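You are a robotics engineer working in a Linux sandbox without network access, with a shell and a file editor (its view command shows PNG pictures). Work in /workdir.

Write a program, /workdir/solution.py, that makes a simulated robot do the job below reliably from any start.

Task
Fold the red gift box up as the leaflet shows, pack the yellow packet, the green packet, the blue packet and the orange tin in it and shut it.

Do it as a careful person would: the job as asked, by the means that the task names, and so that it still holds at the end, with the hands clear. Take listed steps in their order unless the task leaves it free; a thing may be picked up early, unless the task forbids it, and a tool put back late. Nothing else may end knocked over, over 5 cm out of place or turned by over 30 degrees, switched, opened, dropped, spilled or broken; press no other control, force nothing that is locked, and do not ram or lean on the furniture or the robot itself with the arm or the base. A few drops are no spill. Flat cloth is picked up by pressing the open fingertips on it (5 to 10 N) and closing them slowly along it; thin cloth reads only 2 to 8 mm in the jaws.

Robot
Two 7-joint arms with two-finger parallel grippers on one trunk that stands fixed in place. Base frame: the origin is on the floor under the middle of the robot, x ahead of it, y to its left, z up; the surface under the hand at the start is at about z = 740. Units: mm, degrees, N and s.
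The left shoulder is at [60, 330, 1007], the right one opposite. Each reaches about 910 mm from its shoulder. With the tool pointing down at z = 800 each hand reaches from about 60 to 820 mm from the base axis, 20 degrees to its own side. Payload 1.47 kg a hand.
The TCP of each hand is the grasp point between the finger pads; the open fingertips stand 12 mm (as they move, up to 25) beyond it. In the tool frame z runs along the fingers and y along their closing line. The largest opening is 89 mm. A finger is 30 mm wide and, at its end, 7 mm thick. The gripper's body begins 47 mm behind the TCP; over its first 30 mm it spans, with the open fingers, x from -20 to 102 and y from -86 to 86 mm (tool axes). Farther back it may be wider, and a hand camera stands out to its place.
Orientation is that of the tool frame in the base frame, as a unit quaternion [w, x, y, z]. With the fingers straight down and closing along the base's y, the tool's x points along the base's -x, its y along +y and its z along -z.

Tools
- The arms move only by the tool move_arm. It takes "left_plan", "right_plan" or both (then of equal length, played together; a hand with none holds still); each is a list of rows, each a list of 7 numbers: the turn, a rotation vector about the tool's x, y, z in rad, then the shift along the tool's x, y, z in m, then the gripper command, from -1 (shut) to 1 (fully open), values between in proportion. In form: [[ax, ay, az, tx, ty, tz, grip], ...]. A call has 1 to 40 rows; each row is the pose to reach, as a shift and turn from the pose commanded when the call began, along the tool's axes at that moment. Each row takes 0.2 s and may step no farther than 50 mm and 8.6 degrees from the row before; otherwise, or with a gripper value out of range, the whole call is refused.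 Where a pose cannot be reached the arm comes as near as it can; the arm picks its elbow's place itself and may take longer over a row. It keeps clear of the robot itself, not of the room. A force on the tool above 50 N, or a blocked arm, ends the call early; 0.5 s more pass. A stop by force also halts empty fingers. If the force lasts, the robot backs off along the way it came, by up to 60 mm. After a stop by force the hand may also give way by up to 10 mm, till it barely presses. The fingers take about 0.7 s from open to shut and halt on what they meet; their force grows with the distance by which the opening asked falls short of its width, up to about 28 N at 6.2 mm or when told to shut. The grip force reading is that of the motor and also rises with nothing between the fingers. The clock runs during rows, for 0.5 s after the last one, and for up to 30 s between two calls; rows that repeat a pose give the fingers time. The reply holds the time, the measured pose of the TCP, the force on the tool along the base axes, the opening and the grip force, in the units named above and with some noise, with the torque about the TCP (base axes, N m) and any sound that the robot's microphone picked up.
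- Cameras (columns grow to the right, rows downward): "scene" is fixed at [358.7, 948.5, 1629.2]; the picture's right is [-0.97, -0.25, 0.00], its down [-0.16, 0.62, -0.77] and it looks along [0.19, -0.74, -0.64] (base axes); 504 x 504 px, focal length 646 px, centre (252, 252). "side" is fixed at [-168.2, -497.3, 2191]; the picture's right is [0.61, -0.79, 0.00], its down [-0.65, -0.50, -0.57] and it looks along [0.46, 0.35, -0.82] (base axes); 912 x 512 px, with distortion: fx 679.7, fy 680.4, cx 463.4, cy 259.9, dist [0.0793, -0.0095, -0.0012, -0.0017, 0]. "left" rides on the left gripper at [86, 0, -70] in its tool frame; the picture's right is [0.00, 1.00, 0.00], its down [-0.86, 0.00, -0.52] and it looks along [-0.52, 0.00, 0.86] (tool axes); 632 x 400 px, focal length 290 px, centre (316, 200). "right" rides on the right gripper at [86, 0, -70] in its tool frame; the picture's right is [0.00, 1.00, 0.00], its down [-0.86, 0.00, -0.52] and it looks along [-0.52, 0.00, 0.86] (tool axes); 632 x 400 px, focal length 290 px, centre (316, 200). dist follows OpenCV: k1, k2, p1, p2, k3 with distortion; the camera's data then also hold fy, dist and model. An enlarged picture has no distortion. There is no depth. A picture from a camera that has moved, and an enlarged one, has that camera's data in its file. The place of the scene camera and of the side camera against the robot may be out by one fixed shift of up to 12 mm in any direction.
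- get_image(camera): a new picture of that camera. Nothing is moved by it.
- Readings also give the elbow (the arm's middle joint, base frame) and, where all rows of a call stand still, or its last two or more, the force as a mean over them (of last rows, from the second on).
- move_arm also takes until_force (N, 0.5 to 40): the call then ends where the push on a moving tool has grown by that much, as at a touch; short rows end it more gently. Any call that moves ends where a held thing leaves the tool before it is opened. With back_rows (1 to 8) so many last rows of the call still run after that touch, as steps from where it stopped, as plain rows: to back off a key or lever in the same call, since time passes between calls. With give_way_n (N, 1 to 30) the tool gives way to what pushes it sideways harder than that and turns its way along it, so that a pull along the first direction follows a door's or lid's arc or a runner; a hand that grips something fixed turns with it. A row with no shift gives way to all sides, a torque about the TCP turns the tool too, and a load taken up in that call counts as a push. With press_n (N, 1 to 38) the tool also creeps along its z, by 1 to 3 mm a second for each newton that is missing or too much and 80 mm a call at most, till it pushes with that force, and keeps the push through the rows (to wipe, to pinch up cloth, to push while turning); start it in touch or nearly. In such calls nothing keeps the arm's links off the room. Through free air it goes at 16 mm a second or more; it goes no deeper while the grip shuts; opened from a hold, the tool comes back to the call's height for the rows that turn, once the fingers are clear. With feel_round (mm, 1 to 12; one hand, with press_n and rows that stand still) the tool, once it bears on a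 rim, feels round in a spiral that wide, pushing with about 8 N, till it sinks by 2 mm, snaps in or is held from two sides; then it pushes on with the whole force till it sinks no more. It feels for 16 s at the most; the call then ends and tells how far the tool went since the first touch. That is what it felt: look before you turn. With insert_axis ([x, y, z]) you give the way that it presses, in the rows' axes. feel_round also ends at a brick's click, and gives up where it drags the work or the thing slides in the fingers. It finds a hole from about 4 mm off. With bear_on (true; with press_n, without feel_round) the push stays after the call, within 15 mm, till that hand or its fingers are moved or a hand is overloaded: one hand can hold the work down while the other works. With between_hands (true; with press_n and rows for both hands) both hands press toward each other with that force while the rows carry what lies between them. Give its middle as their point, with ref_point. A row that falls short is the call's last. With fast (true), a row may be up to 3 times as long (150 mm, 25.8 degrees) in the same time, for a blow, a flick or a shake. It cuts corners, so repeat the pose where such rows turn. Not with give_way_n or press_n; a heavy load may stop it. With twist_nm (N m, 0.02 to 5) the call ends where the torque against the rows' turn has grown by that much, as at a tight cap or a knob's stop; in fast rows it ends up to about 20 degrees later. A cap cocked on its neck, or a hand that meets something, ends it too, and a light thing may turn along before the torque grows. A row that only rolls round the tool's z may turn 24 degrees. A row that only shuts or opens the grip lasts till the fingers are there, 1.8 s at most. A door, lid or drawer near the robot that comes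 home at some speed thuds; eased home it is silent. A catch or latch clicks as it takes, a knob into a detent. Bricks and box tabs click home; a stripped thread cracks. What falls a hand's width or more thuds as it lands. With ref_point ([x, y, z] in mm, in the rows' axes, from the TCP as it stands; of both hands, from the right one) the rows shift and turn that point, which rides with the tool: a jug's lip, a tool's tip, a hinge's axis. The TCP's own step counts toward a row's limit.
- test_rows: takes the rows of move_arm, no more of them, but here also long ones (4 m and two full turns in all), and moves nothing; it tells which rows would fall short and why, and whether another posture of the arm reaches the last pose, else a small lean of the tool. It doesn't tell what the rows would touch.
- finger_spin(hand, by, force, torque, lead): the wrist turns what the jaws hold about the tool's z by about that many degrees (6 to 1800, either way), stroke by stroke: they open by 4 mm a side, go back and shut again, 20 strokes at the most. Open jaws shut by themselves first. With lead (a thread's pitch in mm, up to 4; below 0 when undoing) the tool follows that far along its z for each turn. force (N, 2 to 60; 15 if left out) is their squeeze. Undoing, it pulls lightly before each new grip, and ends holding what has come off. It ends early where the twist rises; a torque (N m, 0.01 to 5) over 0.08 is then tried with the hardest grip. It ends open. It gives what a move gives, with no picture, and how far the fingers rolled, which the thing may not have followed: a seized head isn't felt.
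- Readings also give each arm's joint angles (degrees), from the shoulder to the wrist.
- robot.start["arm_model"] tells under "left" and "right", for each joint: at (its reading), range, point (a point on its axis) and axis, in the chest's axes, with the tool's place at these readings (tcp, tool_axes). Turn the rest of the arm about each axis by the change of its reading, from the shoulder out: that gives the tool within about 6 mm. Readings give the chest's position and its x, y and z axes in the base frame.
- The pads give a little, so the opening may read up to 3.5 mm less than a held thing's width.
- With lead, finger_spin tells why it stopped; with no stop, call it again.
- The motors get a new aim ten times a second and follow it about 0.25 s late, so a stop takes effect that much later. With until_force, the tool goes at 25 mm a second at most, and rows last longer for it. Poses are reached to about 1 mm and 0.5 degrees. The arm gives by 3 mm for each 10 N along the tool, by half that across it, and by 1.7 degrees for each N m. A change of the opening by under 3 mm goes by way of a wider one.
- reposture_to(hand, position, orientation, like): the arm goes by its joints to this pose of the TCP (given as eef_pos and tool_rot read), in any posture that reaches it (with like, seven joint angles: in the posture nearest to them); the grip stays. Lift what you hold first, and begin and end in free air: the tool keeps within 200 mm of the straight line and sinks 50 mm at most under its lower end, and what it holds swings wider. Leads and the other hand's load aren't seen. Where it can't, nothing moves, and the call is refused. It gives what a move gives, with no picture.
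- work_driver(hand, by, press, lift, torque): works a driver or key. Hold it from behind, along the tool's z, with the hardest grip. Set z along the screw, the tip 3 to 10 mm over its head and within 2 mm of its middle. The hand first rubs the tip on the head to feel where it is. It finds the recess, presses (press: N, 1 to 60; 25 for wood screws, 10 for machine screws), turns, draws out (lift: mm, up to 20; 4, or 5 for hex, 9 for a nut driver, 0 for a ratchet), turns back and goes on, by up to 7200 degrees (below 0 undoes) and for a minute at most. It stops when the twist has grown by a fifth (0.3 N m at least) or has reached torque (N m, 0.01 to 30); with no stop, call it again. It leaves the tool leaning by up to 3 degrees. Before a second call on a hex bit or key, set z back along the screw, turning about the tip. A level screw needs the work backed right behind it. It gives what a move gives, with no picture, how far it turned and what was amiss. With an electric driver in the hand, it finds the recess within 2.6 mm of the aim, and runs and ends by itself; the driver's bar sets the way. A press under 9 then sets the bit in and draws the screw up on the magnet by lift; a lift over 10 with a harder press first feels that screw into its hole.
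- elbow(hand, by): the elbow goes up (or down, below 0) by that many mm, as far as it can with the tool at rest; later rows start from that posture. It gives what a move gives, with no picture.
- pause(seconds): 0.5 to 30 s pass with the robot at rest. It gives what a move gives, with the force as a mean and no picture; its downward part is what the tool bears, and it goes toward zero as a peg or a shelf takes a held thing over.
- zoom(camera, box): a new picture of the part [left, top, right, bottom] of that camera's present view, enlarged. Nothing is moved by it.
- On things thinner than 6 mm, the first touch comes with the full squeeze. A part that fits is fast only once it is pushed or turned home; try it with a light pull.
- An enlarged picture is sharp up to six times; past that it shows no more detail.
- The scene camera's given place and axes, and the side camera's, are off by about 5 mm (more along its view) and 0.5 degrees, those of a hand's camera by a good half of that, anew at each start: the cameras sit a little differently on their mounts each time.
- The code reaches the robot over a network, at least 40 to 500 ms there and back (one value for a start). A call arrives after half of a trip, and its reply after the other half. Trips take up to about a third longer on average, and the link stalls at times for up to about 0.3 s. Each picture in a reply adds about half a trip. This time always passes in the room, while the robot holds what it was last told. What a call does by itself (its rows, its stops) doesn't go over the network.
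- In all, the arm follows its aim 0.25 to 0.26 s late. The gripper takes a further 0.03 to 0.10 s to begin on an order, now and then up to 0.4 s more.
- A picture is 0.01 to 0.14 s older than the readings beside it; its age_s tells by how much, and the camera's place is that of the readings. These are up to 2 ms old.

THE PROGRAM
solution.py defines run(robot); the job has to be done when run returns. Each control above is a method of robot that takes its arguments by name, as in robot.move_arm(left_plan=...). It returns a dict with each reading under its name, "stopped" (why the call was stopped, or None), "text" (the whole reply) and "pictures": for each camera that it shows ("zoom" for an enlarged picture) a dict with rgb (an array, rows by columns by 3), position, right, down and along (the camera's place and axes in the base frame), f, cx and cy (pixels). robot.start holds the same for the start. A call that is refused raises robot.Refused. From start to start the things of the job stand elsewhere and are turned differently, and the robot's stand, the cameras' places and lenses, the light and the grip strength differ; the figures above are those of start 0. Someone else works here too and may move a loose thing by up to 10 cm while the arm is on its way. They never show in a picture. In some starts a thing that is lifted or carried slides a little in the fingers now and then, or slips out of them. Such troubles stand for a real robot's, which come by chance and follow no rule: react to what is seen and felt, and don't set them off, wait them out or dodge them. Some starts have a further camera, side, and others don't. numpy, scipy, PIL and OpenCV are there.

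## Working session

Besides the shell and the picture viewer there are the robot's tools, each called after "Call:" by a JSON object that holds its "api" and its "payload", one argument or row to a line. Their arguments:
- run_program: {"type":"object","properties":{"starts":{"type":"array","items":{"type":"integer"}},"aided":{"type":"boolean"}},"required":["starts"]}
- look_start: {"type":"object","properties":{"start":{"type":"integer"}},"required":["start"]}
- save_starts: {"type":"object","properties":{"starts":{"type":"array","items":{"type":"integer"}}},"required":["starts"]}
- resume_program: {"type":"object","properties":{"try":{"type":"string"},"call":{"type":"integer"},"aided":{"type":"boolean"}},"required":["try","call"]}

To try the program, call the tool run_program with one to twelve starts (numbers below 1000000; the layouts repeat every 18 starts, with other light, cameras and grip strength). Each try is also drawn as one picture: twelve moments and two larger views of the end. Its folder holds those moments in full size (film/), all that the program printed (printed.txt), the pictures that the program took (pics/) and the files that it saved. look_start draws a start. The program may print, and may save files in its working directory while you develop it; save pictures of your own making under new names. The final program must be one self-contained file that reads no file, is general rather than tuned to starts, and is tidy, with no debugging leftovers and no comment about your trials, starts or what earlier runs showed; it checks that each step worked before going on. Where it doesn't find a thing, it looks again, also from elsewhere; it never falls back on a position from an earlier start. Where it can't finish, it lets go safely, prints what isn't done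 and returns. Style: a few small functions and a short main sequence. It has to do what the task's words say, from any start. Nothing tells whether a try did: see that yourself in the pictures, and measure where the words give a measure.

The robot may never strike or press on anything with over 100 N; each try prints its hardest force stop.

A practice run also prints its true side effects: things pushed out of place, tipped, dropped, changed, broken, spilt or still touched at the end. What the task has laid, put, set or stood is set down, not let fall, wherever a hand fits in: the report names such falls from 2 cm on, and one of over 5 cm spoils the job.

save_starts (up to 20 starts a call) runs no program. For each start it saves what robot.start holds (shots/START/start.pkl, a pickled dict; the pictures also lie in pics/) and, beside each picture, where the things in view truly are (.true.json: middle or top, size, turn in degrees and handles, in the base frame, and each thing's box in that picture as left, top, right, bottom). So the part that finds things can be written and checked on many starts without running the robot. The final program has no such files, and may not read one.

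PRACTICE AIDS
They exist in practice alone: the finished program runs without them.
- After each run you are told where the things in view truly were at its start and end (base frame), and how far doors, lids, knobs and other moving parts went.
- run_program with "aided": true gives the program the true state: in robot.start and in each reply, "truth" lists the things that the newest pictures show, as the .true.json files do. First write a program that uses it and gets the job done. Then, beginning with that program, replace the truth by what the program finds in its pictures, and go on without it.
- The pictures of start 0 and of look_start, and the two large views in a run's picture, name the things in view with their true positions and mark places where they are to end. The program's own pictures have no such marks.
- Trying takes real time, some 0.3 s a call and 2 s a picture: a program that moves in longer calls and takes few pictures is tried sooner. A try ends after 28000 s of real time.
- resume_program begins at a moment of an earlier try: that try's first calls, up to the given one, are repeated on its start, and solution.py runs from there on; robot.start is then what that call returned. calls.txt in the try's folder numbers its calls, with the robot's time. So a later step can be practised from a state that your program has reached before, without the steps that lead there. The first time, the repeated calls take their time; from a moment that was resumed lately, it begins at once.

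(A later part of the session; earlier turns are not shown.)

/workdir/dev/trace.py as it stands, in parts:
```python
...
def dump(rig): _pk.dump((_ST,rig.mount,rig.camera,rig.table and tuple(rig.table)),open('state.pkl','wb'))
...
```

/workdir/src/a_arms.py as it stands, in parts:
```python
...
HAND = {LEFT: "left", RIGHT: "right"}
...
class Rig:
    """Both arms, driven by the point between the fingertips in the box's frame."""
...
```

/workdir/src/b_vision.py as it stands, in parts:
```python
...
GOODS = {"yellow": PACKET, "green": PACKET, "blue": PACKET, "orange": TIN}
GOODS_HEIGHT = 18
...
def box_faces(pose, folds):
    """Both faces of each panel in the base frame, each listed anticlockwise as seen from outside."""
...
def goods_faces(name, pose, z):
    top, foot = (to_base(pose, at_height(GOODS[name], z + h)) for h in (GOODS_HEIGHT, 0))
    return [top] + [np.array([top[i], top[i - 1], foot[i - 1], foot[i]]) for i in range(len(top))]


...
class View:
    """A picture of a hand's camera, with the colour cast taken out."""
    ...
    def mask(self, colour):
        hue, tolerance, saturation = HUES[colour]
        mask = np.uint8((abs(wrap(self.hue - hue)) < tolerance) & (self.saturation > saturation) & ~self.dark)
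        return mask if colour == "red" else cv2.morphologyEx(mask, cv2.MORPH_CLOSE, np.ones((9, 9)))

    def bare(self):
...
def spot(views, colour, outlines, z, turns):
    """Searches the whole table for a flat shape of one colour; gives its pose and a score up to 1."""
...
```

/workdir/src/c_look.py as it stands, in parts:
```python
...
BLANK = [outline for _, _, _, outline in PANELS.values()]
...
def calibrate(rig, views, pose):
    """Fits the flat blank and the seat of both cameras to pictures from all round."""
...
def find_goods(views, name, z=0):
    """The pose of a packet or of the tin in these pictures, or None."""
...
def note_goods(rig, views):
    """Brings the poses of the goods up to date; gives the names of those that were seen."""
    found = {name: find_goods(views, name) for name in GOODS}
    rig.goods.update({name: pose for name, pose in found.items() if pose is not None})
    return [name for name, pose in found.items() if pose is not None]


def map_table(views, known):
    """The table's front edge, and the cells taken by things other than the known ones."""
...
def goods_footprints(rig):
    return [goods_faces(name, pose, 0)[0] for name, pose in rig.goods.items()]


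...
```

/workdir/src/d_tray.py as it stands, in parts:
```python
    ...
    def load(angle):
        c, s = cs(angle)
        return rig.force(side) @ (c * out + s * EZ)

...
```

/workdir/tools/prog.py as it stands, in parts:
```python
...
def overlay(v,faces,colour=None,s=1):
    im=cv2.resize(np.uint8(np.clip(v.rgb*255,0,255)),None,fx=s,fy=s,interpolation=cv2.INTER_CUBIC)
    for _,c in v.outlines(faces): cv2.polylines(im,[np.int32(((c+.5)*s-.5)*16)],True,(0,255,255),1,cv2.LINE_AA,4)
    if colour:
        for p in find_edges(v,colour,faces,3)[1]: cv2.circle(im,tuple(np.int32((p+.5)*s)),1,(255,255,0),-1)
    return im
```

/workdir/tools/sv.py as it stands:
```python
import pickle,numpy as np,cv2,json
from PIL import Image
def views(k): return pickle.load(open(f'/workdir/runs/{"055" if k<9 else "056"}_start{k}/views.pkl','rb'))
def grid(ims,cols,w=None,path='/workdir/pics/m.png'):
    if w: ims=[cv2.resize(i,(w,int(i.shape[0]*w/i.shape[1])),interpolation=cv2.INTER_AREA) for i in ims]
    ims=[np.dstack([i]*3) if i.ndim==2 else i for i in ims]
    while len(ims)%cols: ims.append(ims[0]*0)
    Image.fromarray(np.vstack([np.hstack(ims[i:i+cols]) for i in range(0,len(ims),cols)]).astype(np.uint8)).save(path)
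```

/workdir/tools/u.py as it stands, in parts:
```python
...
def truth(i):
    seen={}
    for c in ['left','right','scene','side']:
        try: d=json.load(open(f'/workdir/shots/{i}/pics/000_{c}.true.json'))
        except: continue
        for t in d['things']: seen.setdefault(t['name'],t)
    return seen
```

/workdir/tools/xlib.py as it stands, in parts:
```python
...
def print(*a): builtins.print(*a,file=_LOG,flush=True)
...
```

```bash
cd /workdir && cp solution.py /tmp/sol065.py; grep -E "LOOK|GOODS|drag" runs/065_start4/log.txt | head -30 | cut -c1-190; echo; grep -E "GOODS|LOOK" runs/065_start0/log.txt | tail -22 | cut -c1-190
```

```text
GOODS #12 t18 survey:515<run y(14 458)(-1 -2 0 1) g(31 567)(-0 -1 0 0) b(55 657)(0 -3 0 -1) o(-27 756)(1 -1 0 0)
LOOK #16 t31 square_blank:621<run at (482 222 -86) q=0.97 err (-1.3 -0.7 0.6) | 
GOODS #16 t31 square_blank:622<run y(235 -22)(0 -1 0 0) g(257 83)(-3 -5 0 1) b(276 174)(-2 -2 0 0) o(195 275)(1 -1 0 0)
  #17 t42 drag:607<square_blank l(-131 87 16)F(0 1 0)g0 r(131 -88 15)F(0 -0 -0)g0  box (-1.3 -0.8 2.8) 
  #18 t43 drag:608<square_blank l(-131 88 4)F(0 -1 4)g0 r(131 -87 4)F(1 -1 4)g0  box (-1.3 0.2 2.8) 
  #19 t50 drag:609<square_blank l(-115 188 4)F(-2 -4 7)g0 r(133 -6 4)F(0 -1 7)g0  box (4.8 80.1 -1.2) 
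  #20 t53 drag:611<square_blank l(-114 187 131)F(0 -0 -1)g0 r(134 -7 131)F(-0 -0 0)g0  box (4.8 80.1 -1.2) 
LOOK #24 t55 square_blank:621<run at (562 219 -89) q=0.97 err (-1.3 0.0 0.4) | 
GOODS #24 t55 square_blank:622<run y(230 -112)(1 -2 0 0) g(250 -5)(-0 -4 0 3) o(190 182)(-1 -2 0 0)
  #25 t65 drag:607<square_blank l(-117 194 15)F(1 -0 0)g0 r(65 -148 16)F(0 -0 0)g0  box (-1.3 0.0 0.7) 
  #26 t66 drag:608<square_blank l(-117 196 4)F(-0 -1 4)g0 r(66 -148 4)F(0 -0 4)g0  box (-1.3 0.0 0.7) 
  #27 t73 drag:609<square_blank l(-114 207 4)F(-2 -2 7)g0 r(66 -138 4)F(1 -1 7)g0  box (-0.2 9.0 -0.3) 
  #28 t76 drag:611<square_blank l(-112 205 128)F(1 -0 -0)g0 r(67 -138 130)F(0 -1 0)g0  box (0.8 8.0 -0.3) 
LOOK #32 t80 square_blank:621<run at (570 217 -90) q=0.97 err (-0.7 -0.2 -0.1) | 
GOODS #32 t80 square_blank:622<run y(230 -112)(1 -2 0 0) g(248 -4)(1 -2 0 -0) o(190 182)(-1 -2 0 0)
LOOK #38 t94 hold_floor:660<fold_side at (572 220 -90) q=0.95 err (-0.4 -0.1 -0.1) | 
LOOK #54 t136 let_go:670<fold_side at (567 215 -90) q=0.97 err (-1.0 0.2 0.6) left side=80/80 | LS=80
LOOK #60 t146 hold_floor:660<fold_side at (567 215 -90) q=1.00 err (-0.6 0.3 0.7) | LS=80
LOOK #76 t187 let_go:670<fold_side at (563 216 -89) q=0.96 err (-1.1 0.1 0.1) right side=76/80 | LS=80 RS=80
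LOOK #82 t198 hold_floor:660<fold_front_ear at (565 216 -89) q=0.91 err (-1.6 -0.9 0.0) | LS=80 RS=80
LOOK #95 t221 let_go:670<fold_front_ear at (560 214 -89) q=0.97 err (-1.4 0.2 0.2) left front ear=85/85 left side=82/81 | LFE=85 LS=81 RS=80
LOOK #101 t232 hold_floor:660<fold_front_ear at (559 214 -89) q=1.00 err (-1.0 1.7 0.2) | LFE=85 LS=81 RS=80
LOOK #114 t257 let_go:670<fold_front_ear at (557 214 -89) q=0.97 err (-0.8 0.7 0.0) right front ear=84/85 right side=78/80 | LFE=85 LS=81 RFE=85 RS=80
LOOK #120 t268 hold_floor:660<roll_front at (557 214 -89) q=0.96 err (-1.0 1.3 -0.0) | LFE=85 LS=81 RFE=85 RS=80
LOOK #159 t325 let_go:670<lock_front at (575 213 -89) q=0.88 err (-1.8 0.0 -0.0) front wall=11/1 | LFE=84 LS=81 RFE=84 RS=80
LOOK #165 t335 hold_floor:660<roll_front at (574 214 -89) q=0.79 err (-1.0 1.6 -0.0) | WT=12 LFE=84 LS=81 RFE=84 RS=80
LOOK #202 t385 let_go:670<lock_front at (592 213 -89) q=0.88 err (-1.6 0.0 0.2) front wall=10/1 | LFE=84 LS=81 RFE=84 RS=80
LOOK #208 t395 hold_floor:660<roll_front at (591 214 -89) q=0.80 err (-1.2 1.8 0.1) | WT=12 LFE=84 LS=81 RFE=84 RS=80
LOOK #253 t454 let_go:670<lock_front at (609 213 -89) q=0.89 err (-1.5 1.4 0.2) front wall=9/1 | LFE=84 IW=22 LS=81 RFE=84 RS=80

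LOOK #212 t431 fold_wings:972<fold_lid at (424 118 -89) q=0.90 err (-1.3 0.2 -0.6) back wall=43/43 lid=12/13 | RFE=90 LFE=90 RS=90 IW=90 WT=90 FW=90 LS=90 LBE=89 BW=43 RBE=87
LOOK #222 t448 sweep_wing:950<fold_wings at (425 120 -89) q=0.98 err (0.7 0.4 0.5) back wall=69/69 lid=21/22 | RS=90 WT=89 LS=90 LBE=89 BW=69 RBE=88 L=22
LOOK #238 t486 sweep_wing:950<fold_wings at (427 118 -89) q=0.93 err (-1.0 0.0 0.0) back wall=70/72 lid=21/20 | RS=90 WT=89 LS=90 LBE=89 BW=72 RBE=88 RLW=91 L=20
LOOK #259 t531 let_go:670<fold_wings at (431 120 -89) q=0.93 err (0.8 0.1 0.1) back wall=46/46 lid=13/13 lid flap=-0/0 | RFE=90 LFE=90 RS=90 WT=89 LS=90 LBE=89 LLW=91 RBE=87 RLW=91 L=13
LOOK #262 wings q=0.91 91/91 91/91
LOOK #266 t551 fold_flap:1000<fold_lid at (432 119 -89) q=0.89 err (-1.3 -0.8 -0.3) back wall=44/45 lid=14/13 | RFE=90 LFE=90 RS=90 IW=92 WT=89 FW=90 LS=90 LBE=89 BW=45 RBE=87
LOOK #282 t583 let_go:670<fold_flap at (431 120 -89) q=0.91 err (0.0 -0.1 0.1) back wall=24/24 lid=13/13 lid flap=78/79 | RFE=90 LFE=90 RS=89 IW=92 WT=88 LS=89 LBE=89 LLW=91 RBE=87 RLW=91
GOODS #282 t583 pack:1228<run g(213 57)(1 -0 0 0) b(240 -41)(1 -1 0 -1)
GOODS #287 t596 pick_up:1162<put_in y(215 267)(1 -1 0 -1) o(307 250)(0 -1 0 0)
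LOOK #293 t607 put_in:1213<pack at (431 119 -89) q=0.88 err (-0.8 -0.4 -0.2) | RFE=90 RS=89 IW=92 WT=88 FW=89 BW=24 RBE=87 RLW=91
GOODS #301 t622 look_down:1144<<genexpr> y(1 40)(2 -0 3 0) g(212 54)(-0 0 0 0) b(240 -43)(0 -2 0 2)
GOODS #304 t628 pick_up:1162<put_in g(213 55)(1 -0 0 -0) b(239 -45)(-1 -1 0 -2)
LOOK #310 t638 put_in:1213<pack at (432 119 -89) q=0.86 err (-1.0 -0.7 -0.3) | RFE=90 RS=89 IW=92 WT=88 FW=89 BW=24 RBE=87 RLW=91
GOODS #318 t653 look_down:1144<<genexpr> y(1 40)(2 -0 3 0) g(-66 1)(1 3 3 0) b(240 -44)(-0 -2 0 2)
GOODS #321 t659 pick_up:1162<put_in b(238 -42)(2 0 0 -0)
LOOK #327 t668 put_in:1213<pack at (432 119 -89) q=0.86 err (-2.1 -0.7 -0.3) | RFE=90 RS=89 IW=92 WT=88 FW=89 BW=24 RBE=87 RLW=91
GOODS #335 t682 look_down:1144<<genexpr> y(1 40)(2 -0 3 -0) g(-62 2)(1 -1 3 1)
GOODS #337 t685 look_down:1144<<genexpr> o(308 250)(3 -1 0 0)
GOODS #339 t688 look_down:1144<<genexpr> o(308 249)(2 -1 0 0)
GOODS #341 t691 look_down:1144<<genexpr> o(307 248)(1 -1 0 0)
GOODS #343 t695 look_down:1144<<genexpr> o(307 248)(0 -1 0 0)
GOODS #345 t699 look_down:1144<<genexpr> o(307 248)(0 -0 0 0)
```

View /workdir/runs/065_start7/film.png

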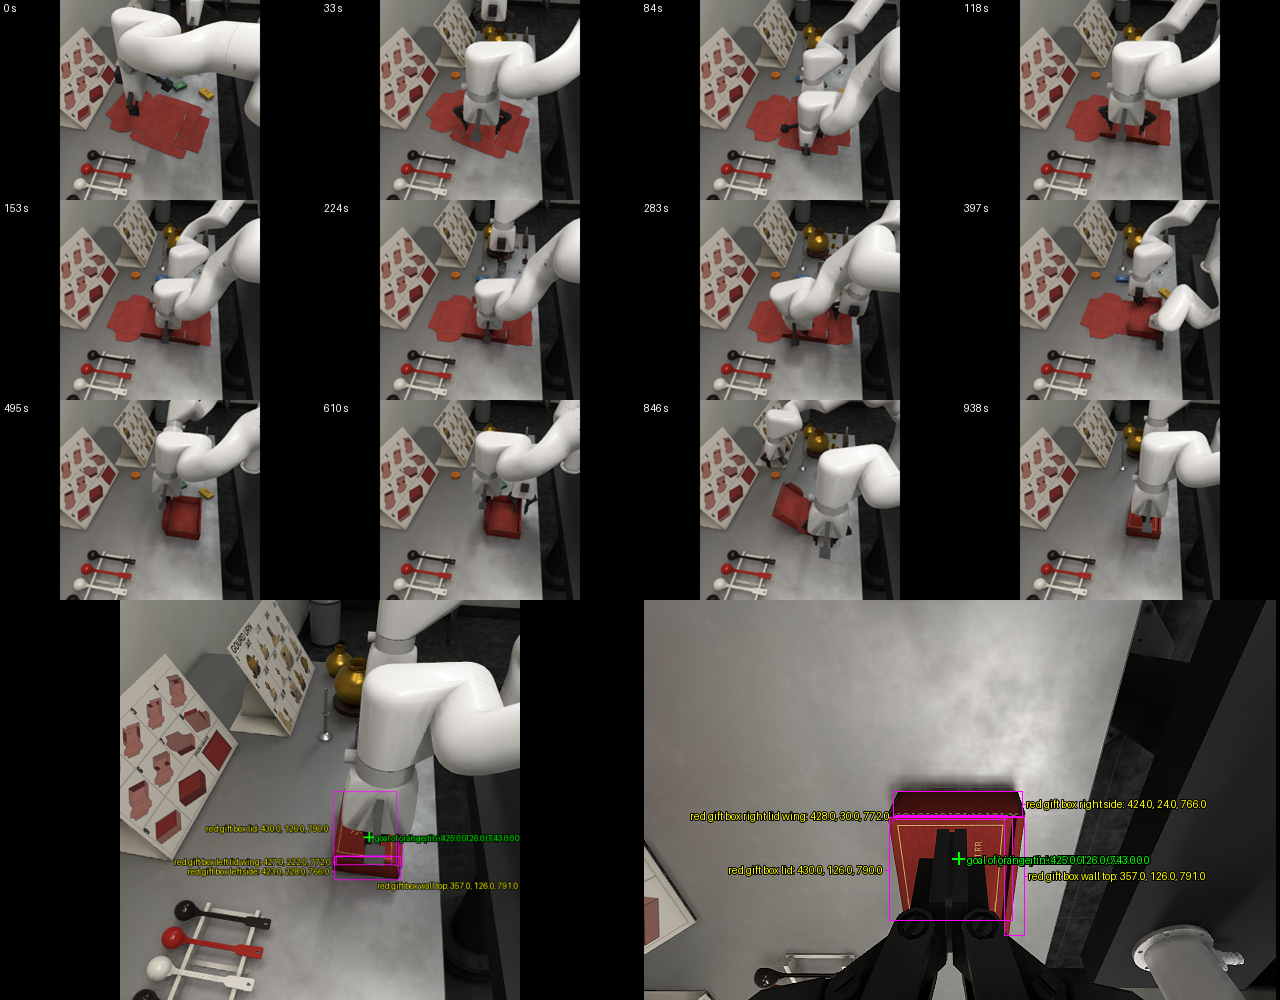

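```bash
cd /workdir && sed -n '/#116 /,/#159 /p' runs/065_start4/log.txt | grep -v '!!' | cut -c1-150; ls runs/065_start0/pics | tail -12
```

```text
  #116 t264 hold_floor:657<roll_front l(-62 25 7)F(0 1 0)g0  box (-0.8 0.7 0.0) touch
  #117 t265 bear_down:649<hold_floor l(-61 25 5)F(-1 -3 15)g0  box (-0.8 0.7 0.0) 
  #118 t267 bear_down:649<hold_floor l(-61 25 5)F(-3 -3 33)g0  box (-0.8 0.7 0.0) 
  #119 t268 bear_down:649<hold_floor l(-61 25 5)F(-1 2 31)g0  box (-0.8 0.7 0.0) 
LOOK #120 t268 hold_floor:660<roll_front at (557 214 -89) q=0.96 err (-1.0 1.3 -0.0) | LFE=85 LS=81 RFE=85 RS=80
  #121 t272 prise:691<roll_front l(-62 26 5)F(-1 2 30)g0 r(-11 -138 27)F(0 -0 -0)g85  box (-1.0 1.3 -0.0) 
  #122 t275 prise:692<roll_front l(-62 26 5)F(-0 2 30)g0 r(-10 -138 3)F(-0 -0 0)g85  box (-1.0 1.3 -0.0) touch
  #123 t276 prise:696<roll_front l(-62 26 5)F(-1 4 30)g0 r(-12 -127 2)F(2 -8 5)g87  box (-1.0 1.3 -0.0) 
  #124 t277 prise:700<roll_front l(-62 26 5)F(-0 3 30)g0 r(-12 -126 2)F(3 -11 5)g88  box (-1.0 1.3 -0.0) 
  #125 t279 prise:701<roll_front l(-62 26 5)F(-2 3 30)g0 r(-12 -125 10)F(3 -12 1)g87 FW=2 WT=5 IW=5 box (-1.0 1.3 -0.0) 
  #128 t284 prise:704<roll_front l(-62 26 5)F(0 3 29)g0 r(-8 -99 28)F(0 -0 0)g85 FW=-0 IW=12 box (-1.0 2.3 -0.0) 
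  #129 t285 prise:690<roll_front l(-62 26 5)F(-0 4 29)g0 r(-8 -99 40)F(0 -1 -0)g85  box (-1.0 2.3 -0.0) 
  #130 t287 prise:691<roll_front l(-62 26 5)F(-1 3 30)g0 r(-10 -137 26)F(0 0 -0)g85  box (-1.0 2.3 -0.0) 
  #131 t290 prise:692<roll_front l(-62 26 5)F(-1 2 29)g0 r(-9 -138 3)F(1 0 0)g85  box (-1.0 2.3 -0.0) touch
  #132 t291 prise:696<roll_front l(-62 26 5)F(-0 3 29)g0 r(-11 -123 3)F(2 -4 5)g87 WT=7 box (-1.0 2.3 -0.0) 
  #133 t292 prise:700<roll_front l(-62 26 5)F(-1 4 29)g0 r(-12 -122 3)F(4 -11 6)g88  box (-1.0 2.3 -0.0) 
  #134 t294 prise:701<roll_front l(-62 26 5)F(-1 4 30)g0 r(-11 -118 13)F(-0 -6 3)g86 WT=15 IW=22 box (-1.0 2.3 -0.0) 
  #137 t298 prise:704<roll_front l(-62 26 5)F(0 2 30)g0 r(-10 -99 24)F(-2 -3 2)g86 FW=3 WT=26 IW=44 box (-1.0 2.3 -0.0) 
  #138 t299 prise:690<roll_front l(-62 26 5)F(-0 2 29)g0 r(-7 -98 38)F(0 -2 -0)g85 FW=12 WT=22 IW=38 box (-1.0 2.3 -0.0) 
  #139 t301 prise:691<roll_front l(-62 26 5)F(-0 3 31)g0 r(-10 -137 27)F(-0 -1 0)g85 FW=-0 WT=10 IW=21 box (-1.0 2.3 -0.0) 
  #140 t303 prise:692<roll_front l(-62 26 5)F(-1 4 30)g0 r(-10 -137 3)F(-1 -1 -0)g85  box (-1.0 2.3 -0.0) touch
  #141 t304 prise:696<roll_front l(-62 26 5)F(-1 4 29)g0 r(-11 -123 3)F(0 -2 5)g86  box (-1.0 2.3 -0.0) 
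  #142 t305 prise:700<roll_front l(-62 26 5)F(-1 4 30)g0 r(-11 -119 3)F(1 -2 4)g86  box (-1.0 2.3 -0.0) 
  #143 t306 prise:700<roll_front l(-62 26 5)F(0 2 29)g0 r(-12 -116 3)F(1 -7 5)g87 IW=23 box (-1.0 2.3 -0.0) 
  #144 t307 prise:700<roll_front l(-62 26 5)F(-1 3 29)g0 r(-12 -112 3)F(0 -6 5)g87 WT=15 IW=28 box (-1.0 2.3 -0.0) 
  #145 t309 prise:701<roll_front l(-62 26 5)F(0 2 31)g0 r(-10 -106 10)F(0 -3 0)g86 FW=5 WT=19 IW=34 box (-1.0 2.3 -0.0) 
  #146 t310 prise:690<roll_front l(-62 26 5)F(-0 3 30)g0 r(-10 -106 40)F(1 -0 -1)g85 FW=9 IW=30 box (-1.0 2.3 -0.0) 
  #147 t311 prise:691<roll_front l(-62 26 5)F(-1 3 30)g0 r(-10 -138 27)F(-1 -1 0)g85 FW=0 WT=11 IW=21 box (-1.0 2.3 -0.0) 
  #148 t313 prise:692<roll_front l(-62 26 5)F(-2 3 30)g0 r(-10 -138 3)F(0 0 1)g85  box (-1.0 2.3 -0.0) touch
  #149 t315 prise:696<roll_front l(-62 26 5)F(-2 2 30)g0 r(-11 -122 3)F(0 -2 4)g86  box (-1.0 2.3 -0.0) 
  #150 t315 prise:700<roll_front l(-62 26 5)F(-1 3 30)g0 r(-11 -118 3)F(1 -5 5)g87  box (-1.0 2.3 -0.0) 
  #151 t316 prise:700<roll_front l(-62 26 5)F(-0 3 29)g0 r(-12 -115 3)F(1 -6 4)g87 WT=13 IW=25 box (-1.0 2.3 -0.0) 
  #152 t317 prise:700<roll_front l(-62 26 5)F(-0 3 29)g0 r(-13 -109 3)F(1 -6 5)g87 WT=16 IW=31 box (-1.0 2.3 -0.0) 
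  #153 t319 prise:701<roll_front l(-62 26 5)F(-0 2 31)g0 r(-10 -106 9)F(0 -3 -0)g86 FW=6 WT=19 IW=33 box (-1.0 2.3 -0.0) 
  #154 t320 park:456<let_go l(-61 18 119)F(-0 0 0)g0 FW=1 WT=12 IW=22 box (-0.7 18.3 -0.0) 
  #156 t323 park:456<let_go r(-11 -104 121)F(0 -0 -0)g85  box (-0.7 18.3 -0.0) 
LOOK #159 t325 let_go:670<lock_front at (575 213 -89) q=0.88 err (-1.8 0.0 -0.0) front wall=11/1 | LFE=84 LS=81 RFE=84 RS=80
378_right.json
378_right.png
380_right.json
380_right.png
382_right.json
382_right.png
384_right.json
384_right.png
386_right.json
386_right.png
388_right.json
388_right.png
```

```bash
cd /workdir && cat tools/prog.py tools/seelook.py tools/plantest.py; cat tools/mont.py | head -30
```

```text
import glob,sys
sys.path.insert(0,'/workdir/tools')
exec(''.join(open(f).read() for f in sorted(glob.glob('/workdir/src/*.py'))))
from sv import views as saved_views,grid
from u import truth
np.set_printoptions(suppress=True,precision=1,linewidth=200)
def overlay(v,faces,colour=None,s=1):
    im=cv2.resize(np.uint8(np.clip(v.rgb*255,0,255)),None,fx=s,fy=s,interpolation=cv2.INTER_CUBIC)
    for _,c in v.outlines(faces): cv2.polylines(im,[np.int32(((c+.5)*s-.5)*16)],True,(0,255,255),1,cv2.LINE_AA,4)
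    if colour:
        for p in find_edges(v,colour,faces,3)[1]: cv2.circle(im,tuple(np.int32((p+.5)*s)),1,(255,255,0),-1)
    return im
# seelook.py RUNDIR NNN [scale]: refit a saved look and draw it
from prog import *
import pickle,sys
d=glob.glob('/workdir/runs/'+sys.argv[1])[0]; vs,(box,folds),loose,T=pickle.load(open(f'{d}/look{int(sys.argv[2]):03d}.pkl','rb'))
views=[View(p,m) for p,m in vs]; v=fit_box(views,box,folds,loose); print(loose,v)
if v is None: v=np.r_[box,[folds.get(n,0) for n in loose]]
faces=box_faces(v[:3],{**folds,**dict(zip(loose,v[3:]))})
grid([overlay(w,faces,'red',float(sys.argv[3]) if len(sys.argv)>3 else 1.3) for w in views],2,820)
from prog import *
import time,types
N={'yellow':'yellow packet','green':'green packet','blue':'blue packet','orange':'orange tin'}
for k in range(18):
    T=truth(k); T=T if isinstance(T,dict) else {t['name']:t for t in T}
    rig=Rig.__new__(Rig); rig.goods={n:np.array([*T[m]['centre'][:2],T[m]['yaw']]) for n,m in N.items() if m in T}
    if len(rig.goods)<4: continue
    y=max(110,max(p[1] for p in rig.goods.values())+185)
    rig.box=np.array([440,y,-90.]); rig.folds={'front':90,'ridge':90,'inner':90,'back':25,'lid':13,'flap':80,**{(n,s):90 for n in('side','front ear','back ear','wing') for s in HAND}}
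    rig.table=Table(300,np.zeros((len(MAP_X),len(MAP_Y)),np.uint8)); out=[]; t0=time.time()
    for n in GOODS:
        g=plan_grasp(rig,n); others=[goods_faces(o,p,0)[0] for o,p in rig.goods.items() if o!=n]
        solid=from_base(rig.box,edge_points(box_faces(rig.box,rig.folds)[2::2]+others)); solid=solid[solid[:,2]>6]
        a,b=over_goods(rig,n,*g[:3]),in_slot(g.grip,g.slot); cam=a.rot.apply(EX)[2]
        out.append(f"w{g.grip.gap} l{np.degrees(np.arcsin(cam)):.0f} z{g.grip.tip[2]:.0f} o{g.opening} c{clearance(a,solid):.0f}/{clearance(b,solid):.0f} s{strain(rig,a):.0f}/{strain(rig,b):.0f}")
        rig.goods[n]=np.array([*to_base(rig.box,[*g.slot[:2],0])[:2],g.slot[2]-90])
    print(k,int(y),' | '.join(out),f'{time.time()-t0:.1f}s')
import sys,glob,os
from PIL import Image,ImageDraw
a=sys.argv[1:]
d=sorted(glob.glob('/workdir/runs/*'))[-1]
cols=2; W=632; rot=False
while a and a[0].startswith('-'):
    o=a.pop(0)
    if o=='-r': d=glob.glob('/workdir/runs/%03d_*'%int(a.pop(0)))[0]
    if o=='-c': cols=int(a.pop(0))
    if o=='-w': W=int(a.pop(0))
    if o=='-u': rot=True
fs=[f for f in sorted(glob.glob(d+'/pics/*.png')) if not os.path.basename(f).startswith('000')]
if a and a[0]=='film': fs=sorted(glob.glob(d+'/film/*.png')); a=a[1:]
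if a: fs=[fs[int(i)] for i in a]
ims=[]
for f in fs:
    im=Image.open(f).convert('RGB')
    if rot: im=im.rotate(180)
    im=im.point(lambda v:int(255*(v/255)**0.75))
    im=im.resize((W,int(im.height*W/im.width)),Image.LANCZOS); ImageDraw.Draw(im).text((3,3),os.path.basename(f),fill='yellow'); ims.append(im)
rows=[ims[i:i+cols] for i in range(0,len(ims),cols)]
out=Image.new('RGB',(W*min(cols,len(ims)),sum(max(i.height for i in r) for r in rows))); y=0
for r in rows:
    for k,i in enumerate(r): out.paste(i,(k*W,y))
    y+=max(i.height for i in r)
out.save('/workdir/pics/m.png'); print(d,len(fs),out.size)
```

```bash
cd /workdir && cat > tools/seegoods.py <<'E'
# seegoods.py RUNDIR NNN.. : show saved goods views with fits
from prog import *
import pickle,sys
d=glob.glob('/workdir/runs/'+sys.argv[1])[0]; ims=[]
for n in sys.argv[2:]:
    vs,T=pickle.load(open(f'{d}/goods{int(n):03d}.pkl','rb')); views=[View(p,m) for p,m in vs]
    faces=[]
    for name in GOODS:
        pose,score=spot(views,name,[GOODS[name]],GOODS_HEIGHT,[0] if name=='orange' else range(0,180,10))
        p=find_goods(views,name); print(n,name,pose,round(float(score),2),p)
        if p is not None: faces+=goods_faces(name,p,0)
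    ims+=[overlay(w,faces,None,1.3) if faces else np.uint8(np.clip(w.rgb*255,0,255)) for w in views]
grid(ims,2,760)
E
cd tools && python seegoods.py 065_start0 335 321
```

```text
335 yellow [468. 116.  90.] 0.72 [471.7 118.7  91. ]
335 green [428. 180.   0.] 0.52 [432.  180.9   1.6]
335 blue [436.  60.  20.] 0.45 None
335 orange [ 452. -380.    0.] 0.0 None
321 yellow [ 508. -420.   20.] 0.08 None
321 green [380. 320.   0.] 0.0 None
321 blue [ 392. -116.   60.] 0.84 [ 394.6 -119.6   61.6]
321 orange [ 652. -176.    0.] 0.06 None
```

View /workdir/pics/m.png

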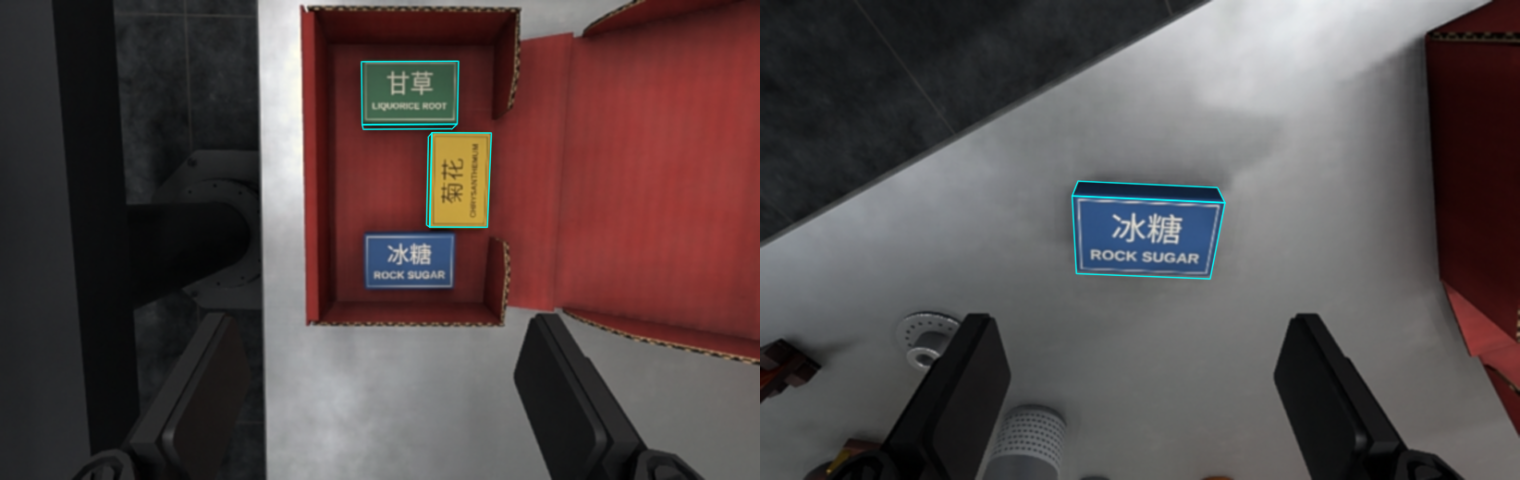

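```bash
cd /workdir/tools && cat > /tmp/a.py <<'E'
from prog import *
import pickle
vs,T=pickle.load(open('/workdir/runs/065_start0/goods335.pkl','rb')); v=View(*vs[0])
crop=lambda a:cv2.resize(a[30:270,280:440],None,fx=2.5,fy=2.5,interpolation=cv2.INTER_NEAREST)
m=np.dstack([v.mask('yellow')*255,v.mask('green')*255,v.mask('blue')*255]).astype(np.uint8)
im=np.hstack([crop(np.uint8(np.clip(v.rgb*255,0,255))),crop(m),crop(np.uint8(np.dstack([v.saturation*255]*3)))])
cv2.imwrite('/workdir/pics/m.png',im[...,::-1])
print(v.hue[200:236:4,308:376:6],v.saturation[200:236:4,308:376:6]*100)
E
PYTHONPATH=. python /tmp/a.py
```

```text
Traceback (most recent call last):
  File "/tmp/a.py", line 1, in <module>
    from prog import *
  File "/workdir/tools/prog.py", line 3, in <module>
    exec(''.join(open(f).read() for f in sorted(glob.glob('/workdir/src/*.py'))))
    ~~~~^^^^^^^^^^^^^^^^^^^^^^^^^^^^^^^^^^^^^^^^^^^^^^^^^^^^^^^^^^^^^^^^^^^^^^^^^
  File "<string>", line 11, in <module>
ModuleNotFoundError: No module named 'cv2'
```

View /workdir/pics/m.png

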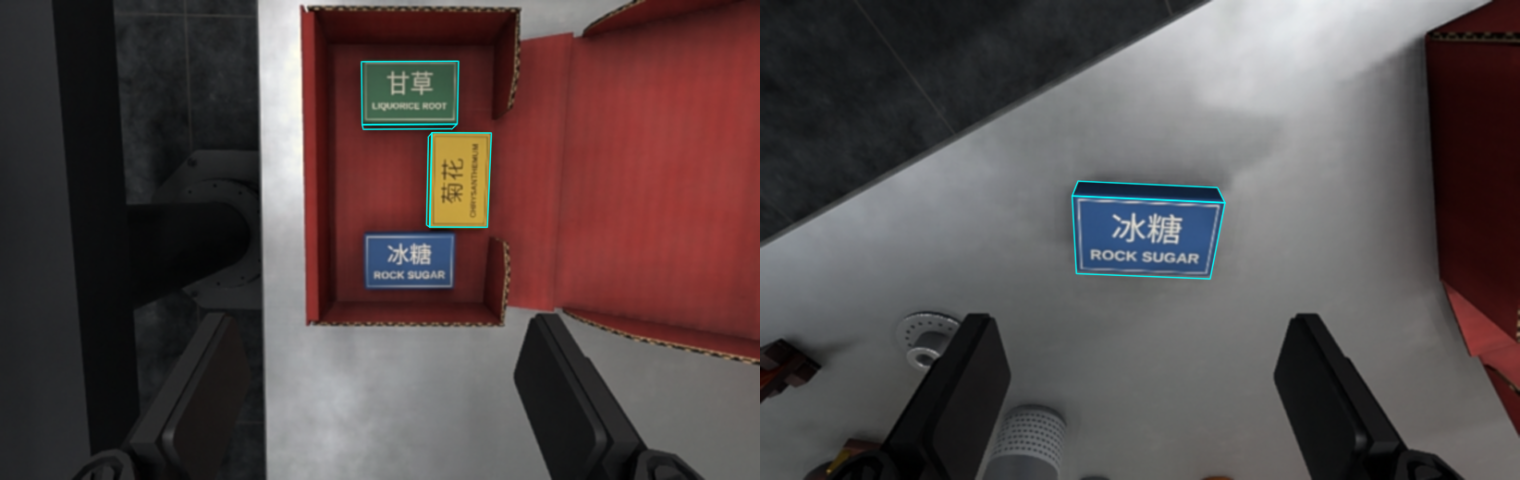

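```bash
cd /workdir/tools && cp /tmp/a.py _a.py && python _a.py
```

```text
[[217.2 216.1 216.9 216.1 216.2 216.5 216.1 215.9 216.3 215.3 216.3 216.3]
 [216.4 215.8 216.5 216.3 216.3 216.6 230.2 217.8 219.7 215.9 215.9 215.5]
 [216.2 216.  216.  218.2 196.9 221.3  19.7 222.1 350.5 216.  215.6 216. ]
 [216.2 216.1 216.5 220.6 213.4 216.8  37.7 211.9 211.5 215.8 216.2 215.3]
 [216.6 216.5 216.  221.5 217.5 223.3 251.7 338.9 240.4 216.2 216.1 215.7]
 [216.3 216.3 216.  216.4 218.6 216.3 218.8 218.7 216.8 216.2 215.7 215.9]
 [215.7 216.5 215.1 216.4 216.1 215.7 216.1 216.  217.5 216.5 215.9 216.8]
 [216.1 211.8 215.1 218.1  15.  215.7 219.  214.4 225.9 216.9 216.7 218.1]
 [216.1 215.9 217.7 216.6 217.4 216.5 216.5 217.7 216.  216.  216.4 217.2]] [[51.9 54.3 54.4 54.7 53.1 54.  54.  55.1 55.1 55.7 55.4 52.7]
 [54.  55.7 55.3 50.5 19.6 53.6  5.8 19.7 20.9 55.  56.3 52. ]
 [54.1 55.3 55.3 20.8  0.  11.   1.6  2.4  0.9 55.2 55.  49. ]
 [53.4 55.1 55.3 15.2  6.1 49.1  7.  10.1  2.9 55.5 56.1 45.3]
 [54.3 55.4 55.  14.1 14.6  7.   1.3  1.3  1.5 55.4 55.3 40.3]
 [54.4 55.2 56.  55.4 20.6 55.1 29.4 29.6 28.5 55.1 55.  34.9]
 [53.9 51.7 52.5 52.1 53.2 55.5 53.  52.7 51.5 51.8 48.3 30.7]
 [53.2  1.5 22.6 20.9  1.7 43.2  9.   7.4  8.  11.7  4.8 26. ]
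 [53.8 35.6 25.4 23.8 35.4 49.8 34.6 37.7 27.5 35.7 32.9 29.1]]
```

View /workdir/pics/m.png

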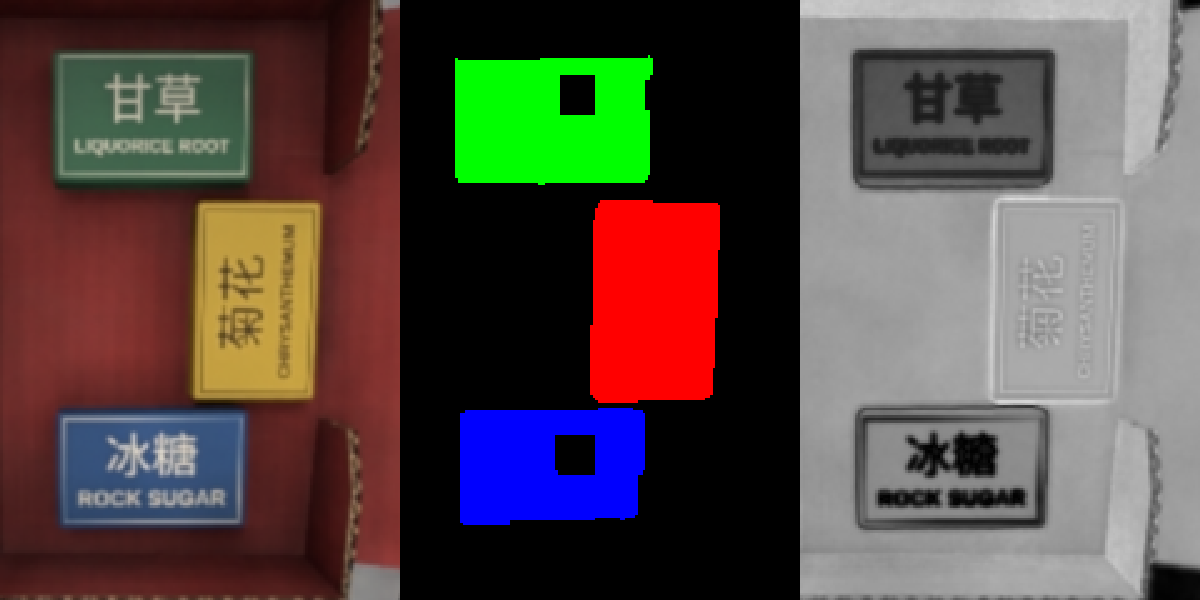

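```bash
cd /workdir && ls tools && cat tools/sv.py && sed -n 1,40p tools/routetest.py 2>/dev/null
```

```text
_a.py
build.sh
lg
lk
maps.py
mk.sh
mont.py
plantest.py
prog.py
seegoods.py
seelook.py
state.py
steps.py
sv.py
u.py
xlib.py
import pickle,numpy as np,cv2,json
from PIL import Image
def views(k): return pickle.load(open(f'/workdir/runs/{"055" if k<9 else "056"}_start{k}/views.pkl','rb'))
def grid(ims,cols,w=None,path='/workdir/pics/m.png'):
    if w: ims=[cv2.resize(i,(w,int(i.shape[0]*w/i.shape[1])),interpolation=cv2.INTER_AREA) for i in ims]
    ims=[np.dstack([i]*3) if i.ndim==2 else i for i in ims]
    while len(ims)%cols: ims.append(ims[0]*0)
    Image.fromarray(np.vstack([np.hstack(ims[i:i+cols]) for i in range(0,len(ims),cols)]).astype(np.uint8)).save(path)
```

```bash
cd /workdir && python - <<'E'
import re
p='src/b_vision.py'; s=open(p).read()
old='''        return mask if colour == "red" else cv2.morphologyEx(mask, cv2.MORPH_CLOSE, np.ones((9, 9)))
'''
new='''        if colour in GOODS:  # lettering and borders leave holes
            mask = cv2.morphologyEx(mask, cv2.MORPH_CLOSE, np.ones((9, 9)))
            for patch in cv2.findContours(mask, cv2.RETR_EXTERNAL, cv2.CHAIN_APPROX_SIMPLE)[0]:
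                cv2.fillConvexPoly(mask, cv2.convexHull(patch), 1)
        return mask
'''
assert old in s; open(p,'w').write(s.replace(old,new))
E
cd tools; python seegoods.py 065_start0 335 321 282; cat dev/survey.py ../dev/survey.py 2>/dev/null; cat steps.py | head -30
```

```text
335 yellow [468. 116.  90.] 0.76 [471.7 118.7  90.9]
335 green [428. 180.   0.] 0.64 [432.1 181.3   1.7]
335 blue [436.  56.  20.] 0.61 [435.7  56.4   2.5]
335 orange [488.  36.   0.] 0.69 None
321 yellow [ 500. -436.  110.] 0.11 None
321 green [380. 320.   0.] 0.0 None
321 blue [ 392. -116.   60.] 0.9 [ 394.5 -119.6   61.7]
321 orange [ 652. -176.    0.] 0.06 None
282 yellow [688. -96.  20.] 0.45 None
282 green [488. -92. 110.] 0.83 [489.2 -93.1 108. ]
282 blue [ 396. -116.   60.] 0.85 [ 393.3 -120.7   61.4]
282 orange [ 724. -224.    0.] 0.0 None

def run(robot):
    import pickle
    rig=Rig(robot); out=[]
    P=lambda x,y,z:(-y,x,z)
    for yaw,x,z,back in ((0,400,310,10),(180,570,250,-8),(270,520,300,0)):
        for s in HAND:
            rig.travel(s,Way(P(x,80-s*185,z),tool(s,yaw,0,back),89))
        for s in HAND: out.append((s,rig.picture(s)))
    pickle.dump(out,open('views.pkl','wb'))
HAND={1:'right',-1:'left'}
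Z=np.array([0,0,1.])
def O(sg,yaw,out=0,back=0):
    """orientation of the hand on side sg; yaw 0..325 in its own sense; lean outward and toward +Y"""
    return ori(-sg*yaw,(sg*out,back))
def cs(t): return np.cos(np.radians(t)),np.sin(np.radians(t))
def jaw(r,toward):
    ax=r.apply([0,1,0]); return ax*np.sign(ax@toward)
def yaw_of(b,sg):
    x=b.rot(HAND[sg]).apply([1,0,0]); a=np.degrees(np.arctan2(x[0],-x[1]))*-sg
    return (a+30)%360-30
def turn(b,sg,yaw,p,gap=0):
    y0=yaw_of(b,sg); n=int(abs(yaw-y0)//80)+1; p0=b.tip(HAND[sg],True)
    return [(p0+(np.array(p)-p0)*k/n,O(sg,y0+(yaw-y0)*k/n),gap) for k in range(1,n+1)]
def up(b,sg,z=100):
    h=HAND[sg]; p=b.tip(h,True)
    if p[2]<z-5: b.go(**{h:[((p[0],p[1],z),)]})
def park(b,sg,yaw=None,gap=None):
    up(b,sg,110); b.go(**{HAND[sg]:turn(b,sg,yaw if yaw is not None else yaw_of(b,sg),(sg*170,-20,150),gap)},w=42)
def bear(b,sg,n=27):
    h=HAND[sg]
    for k in range(3):
        b.go(**{h:[(None,)]*3},press_n=n/2,bear_on=True); b.go(**{h:[(None,)]*4},press_n=n,bear_on=True)
        if b.force(h)[2]>.7*n: break
    for k in range(2):
        f=b.force(h); f[2]=0
        if np.linalg.norm(f)<2.5: break
        b.go(**{h:[(b.tip(h,True)+f*.7,)]*4},press_n=n,bear_on=True)
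    b.log('hold',(h,)); b.setbox()
def hold(b,sg,x,y,out=8,back=0,yaw=270,n=27):
```

```bash
cd /workdir && python - <<'E'
p='src/b_vision.py'; s=open(p).read()
old='''                cv2.fillConvexPoly(mask, cv2.convexHull(patch), 1)
'''
new='''                hull = cv2.fillConvexPoly(np.zeros_like(mask), cv2.convexHull(patch), 1)
                if mask[hull > 0].mean() > 0.65:
                    mask |= hull
'''
assert old in s; open(p,'w').write(s.replace(old,new))
E
cd tools; python seegoods.py 065_start0 335 282; cat > layouts.py <<'E'
# survey offline for all layouts -> /workdir/exp/layouts.pkl
from prog import *
import pickle,time
out={}
N={'yellow':'yellow packet','green':'green packet','blue':'blue packet','orange':'orange tin'}
for k in range(18):
    rig=Rig.__new__(Rig); rig.mount={s:np.zeros(6) for s in HAND}; rig.goods={}; t0=time.time()
    views=[View(p,rig.mount[s]) for s,p in saved_views(k)]
    pose,fit=calibrate(rig,views,spot(views,'red',BLANK,3,range(-180,180,5))[0]); note_goods(rig,views)
    rig.table=map_table(views,box_faces(pose,{})+goods_footprints(rig))
    T=truth(k); T=T if isinstance(T,dict) else {t['name']:t for t in T}
    print(k,pose,round(fit,2),rig.table.edge,[np.round(rig.goods[n][:2]-T[m]['centre'][:2]).tolist() if n in rig.goods and m in T else None for n,m in N.items()],f'{time.time()-t0:.0f}s',flush=True)
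    out[k]=(pose,rig.goods,tuple(rig.table))
pickle.dump(out,open('/workdir/exp/layouts.pkl','wb'))
E
python layouts.py
```

```text
335 yellow [468. 116.  90.] 0.76 [471.7 118.7  90.9]
335 green [428. 180.   0.] 0.64 [432.1 181.3   1.7]
335 blue [436.  56.  20.] 0.61 [435.7  56.4   2.5]
335 orange [ 452. -380.    0.] 0.0 None
282 yellow [688. -96.  20.] 0.45 None
282 green [488. -92. 110.] 0.83 [489.2 -93.1 108. ]
282 blue [ 396. -116.   60.] 0.85 [ 393.3 -120.7   61.4]
282 orange [ 800. -252.    0.] 0.0 None
0 [553.4 145.1 -90.6] 0.98 314.0 [[2.0, -1.0], [1.0, -2.0], [-0.0, -2.0], [2.0, -2.0]] 10s
1 [545.8 236.2 -78.5] 0.97 366.0 [[1.0, -2.0], [1.0, -3.0], [1.0, -3.0], [1.0, -1.0]] 9s
2 [432.4  25.5 -11.3] 0.98 266.0 [[2.0, -3.0], [4.0, -1.0], [2.0, -0.0], [2.0, -1.0]] 10s
3 [556.2  77.3 -86.9] 0.99 318.0 [[0.0, -0.0], [1.0, -0.0], [2.0, -1.0], [2.0, -1.0]] 10s
4 [481.9 221.  -85.5] 0.94 366.0 [[-1.0, -2.0], [-0.0, -2.0], [0.0, -2.0], [1.0, -1.0]] 10s
5 [523.6  20.4 -71.1] 0.99 318.0 [[4.0, -3.0], [3.0, -2.0], [4.0, -2.0], [3.0, -1.0]] 10s
6 [466.1 223.7 -84.7] 0.98 318.0 [[-0.0, -1.0], [-0.0, -1.0], [0.0, -2.0], [2.0, 0.0]] 9s
7 [ 496.8  158.4 -104.8] 0.97 266.0 [[-0.0, 2.0], [-1.0, 2.0], [-1.0, 1.0], [-0.0, -0.0]] 10s
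8 [460.4 118.8 -96.3] 0.97 214.0 [[-2.0, -1.0], [-2.0, -1.0], [-2.0, -2.0], [-2.0, -2.0]] 9s
9 [456.3  95.9 -97.2] 0.97 266.0 [[-1.0, -1.0], [-1.0, -2.0], [-1.0, -1.0], [1.0, -1.0]] 9s
10 [510.6 140.5 -68.7] 0.98 266.0 [[1.0, -2.0], [-0.0, -1.0], [1.0, -2.0], [2.0, 1.0]] 10s
11 [473.8 165.7 -90.8] 0.93 266.0 [[2.0, -1.0], [2.0, 0.0], [1.0, 2.0], [3.0, -1.0]] 10s
12 [553.9 277.2 -93.4] 0.98 318.0 [[1.0, -0.0], [2.0, 0.0], [2.0, -0.0], [1.0, 0.0]] 9s
13 [502.1  24.2 -87.7] 0.98 218.0 [[-3.0, 1.0], [-3.0, 1.0], [-3.0, -0.0], [-2.0, -1.0]] 10s
14 [550.2  96.3  51.4] 0.99 266.0 [[0.0, 0.0], [-0.0, 2.0], [-0.0, -1.0], [-1.0, 0.0]] 9s
15 [373.8 150.4   9.6] 0.99 218.0 [[-1.0, -3.0], [0.0, -0.0], [0.0, -3.0], [1.0, -2.0]] 9s
16 [ 531.2  164.  -110.7] 0.97 266.0 [[-0.0, -1.0], [-0.0, -1.0], [0.0, -0.0], [0.0, -2.0]] 10s
17 [489.4 142.4  28.1] 0.97 314.0 [[-2.0, -0.0], [-1.0, -0.0], [1.0, -2.0], [-1.0, -1.0]] 9s
```

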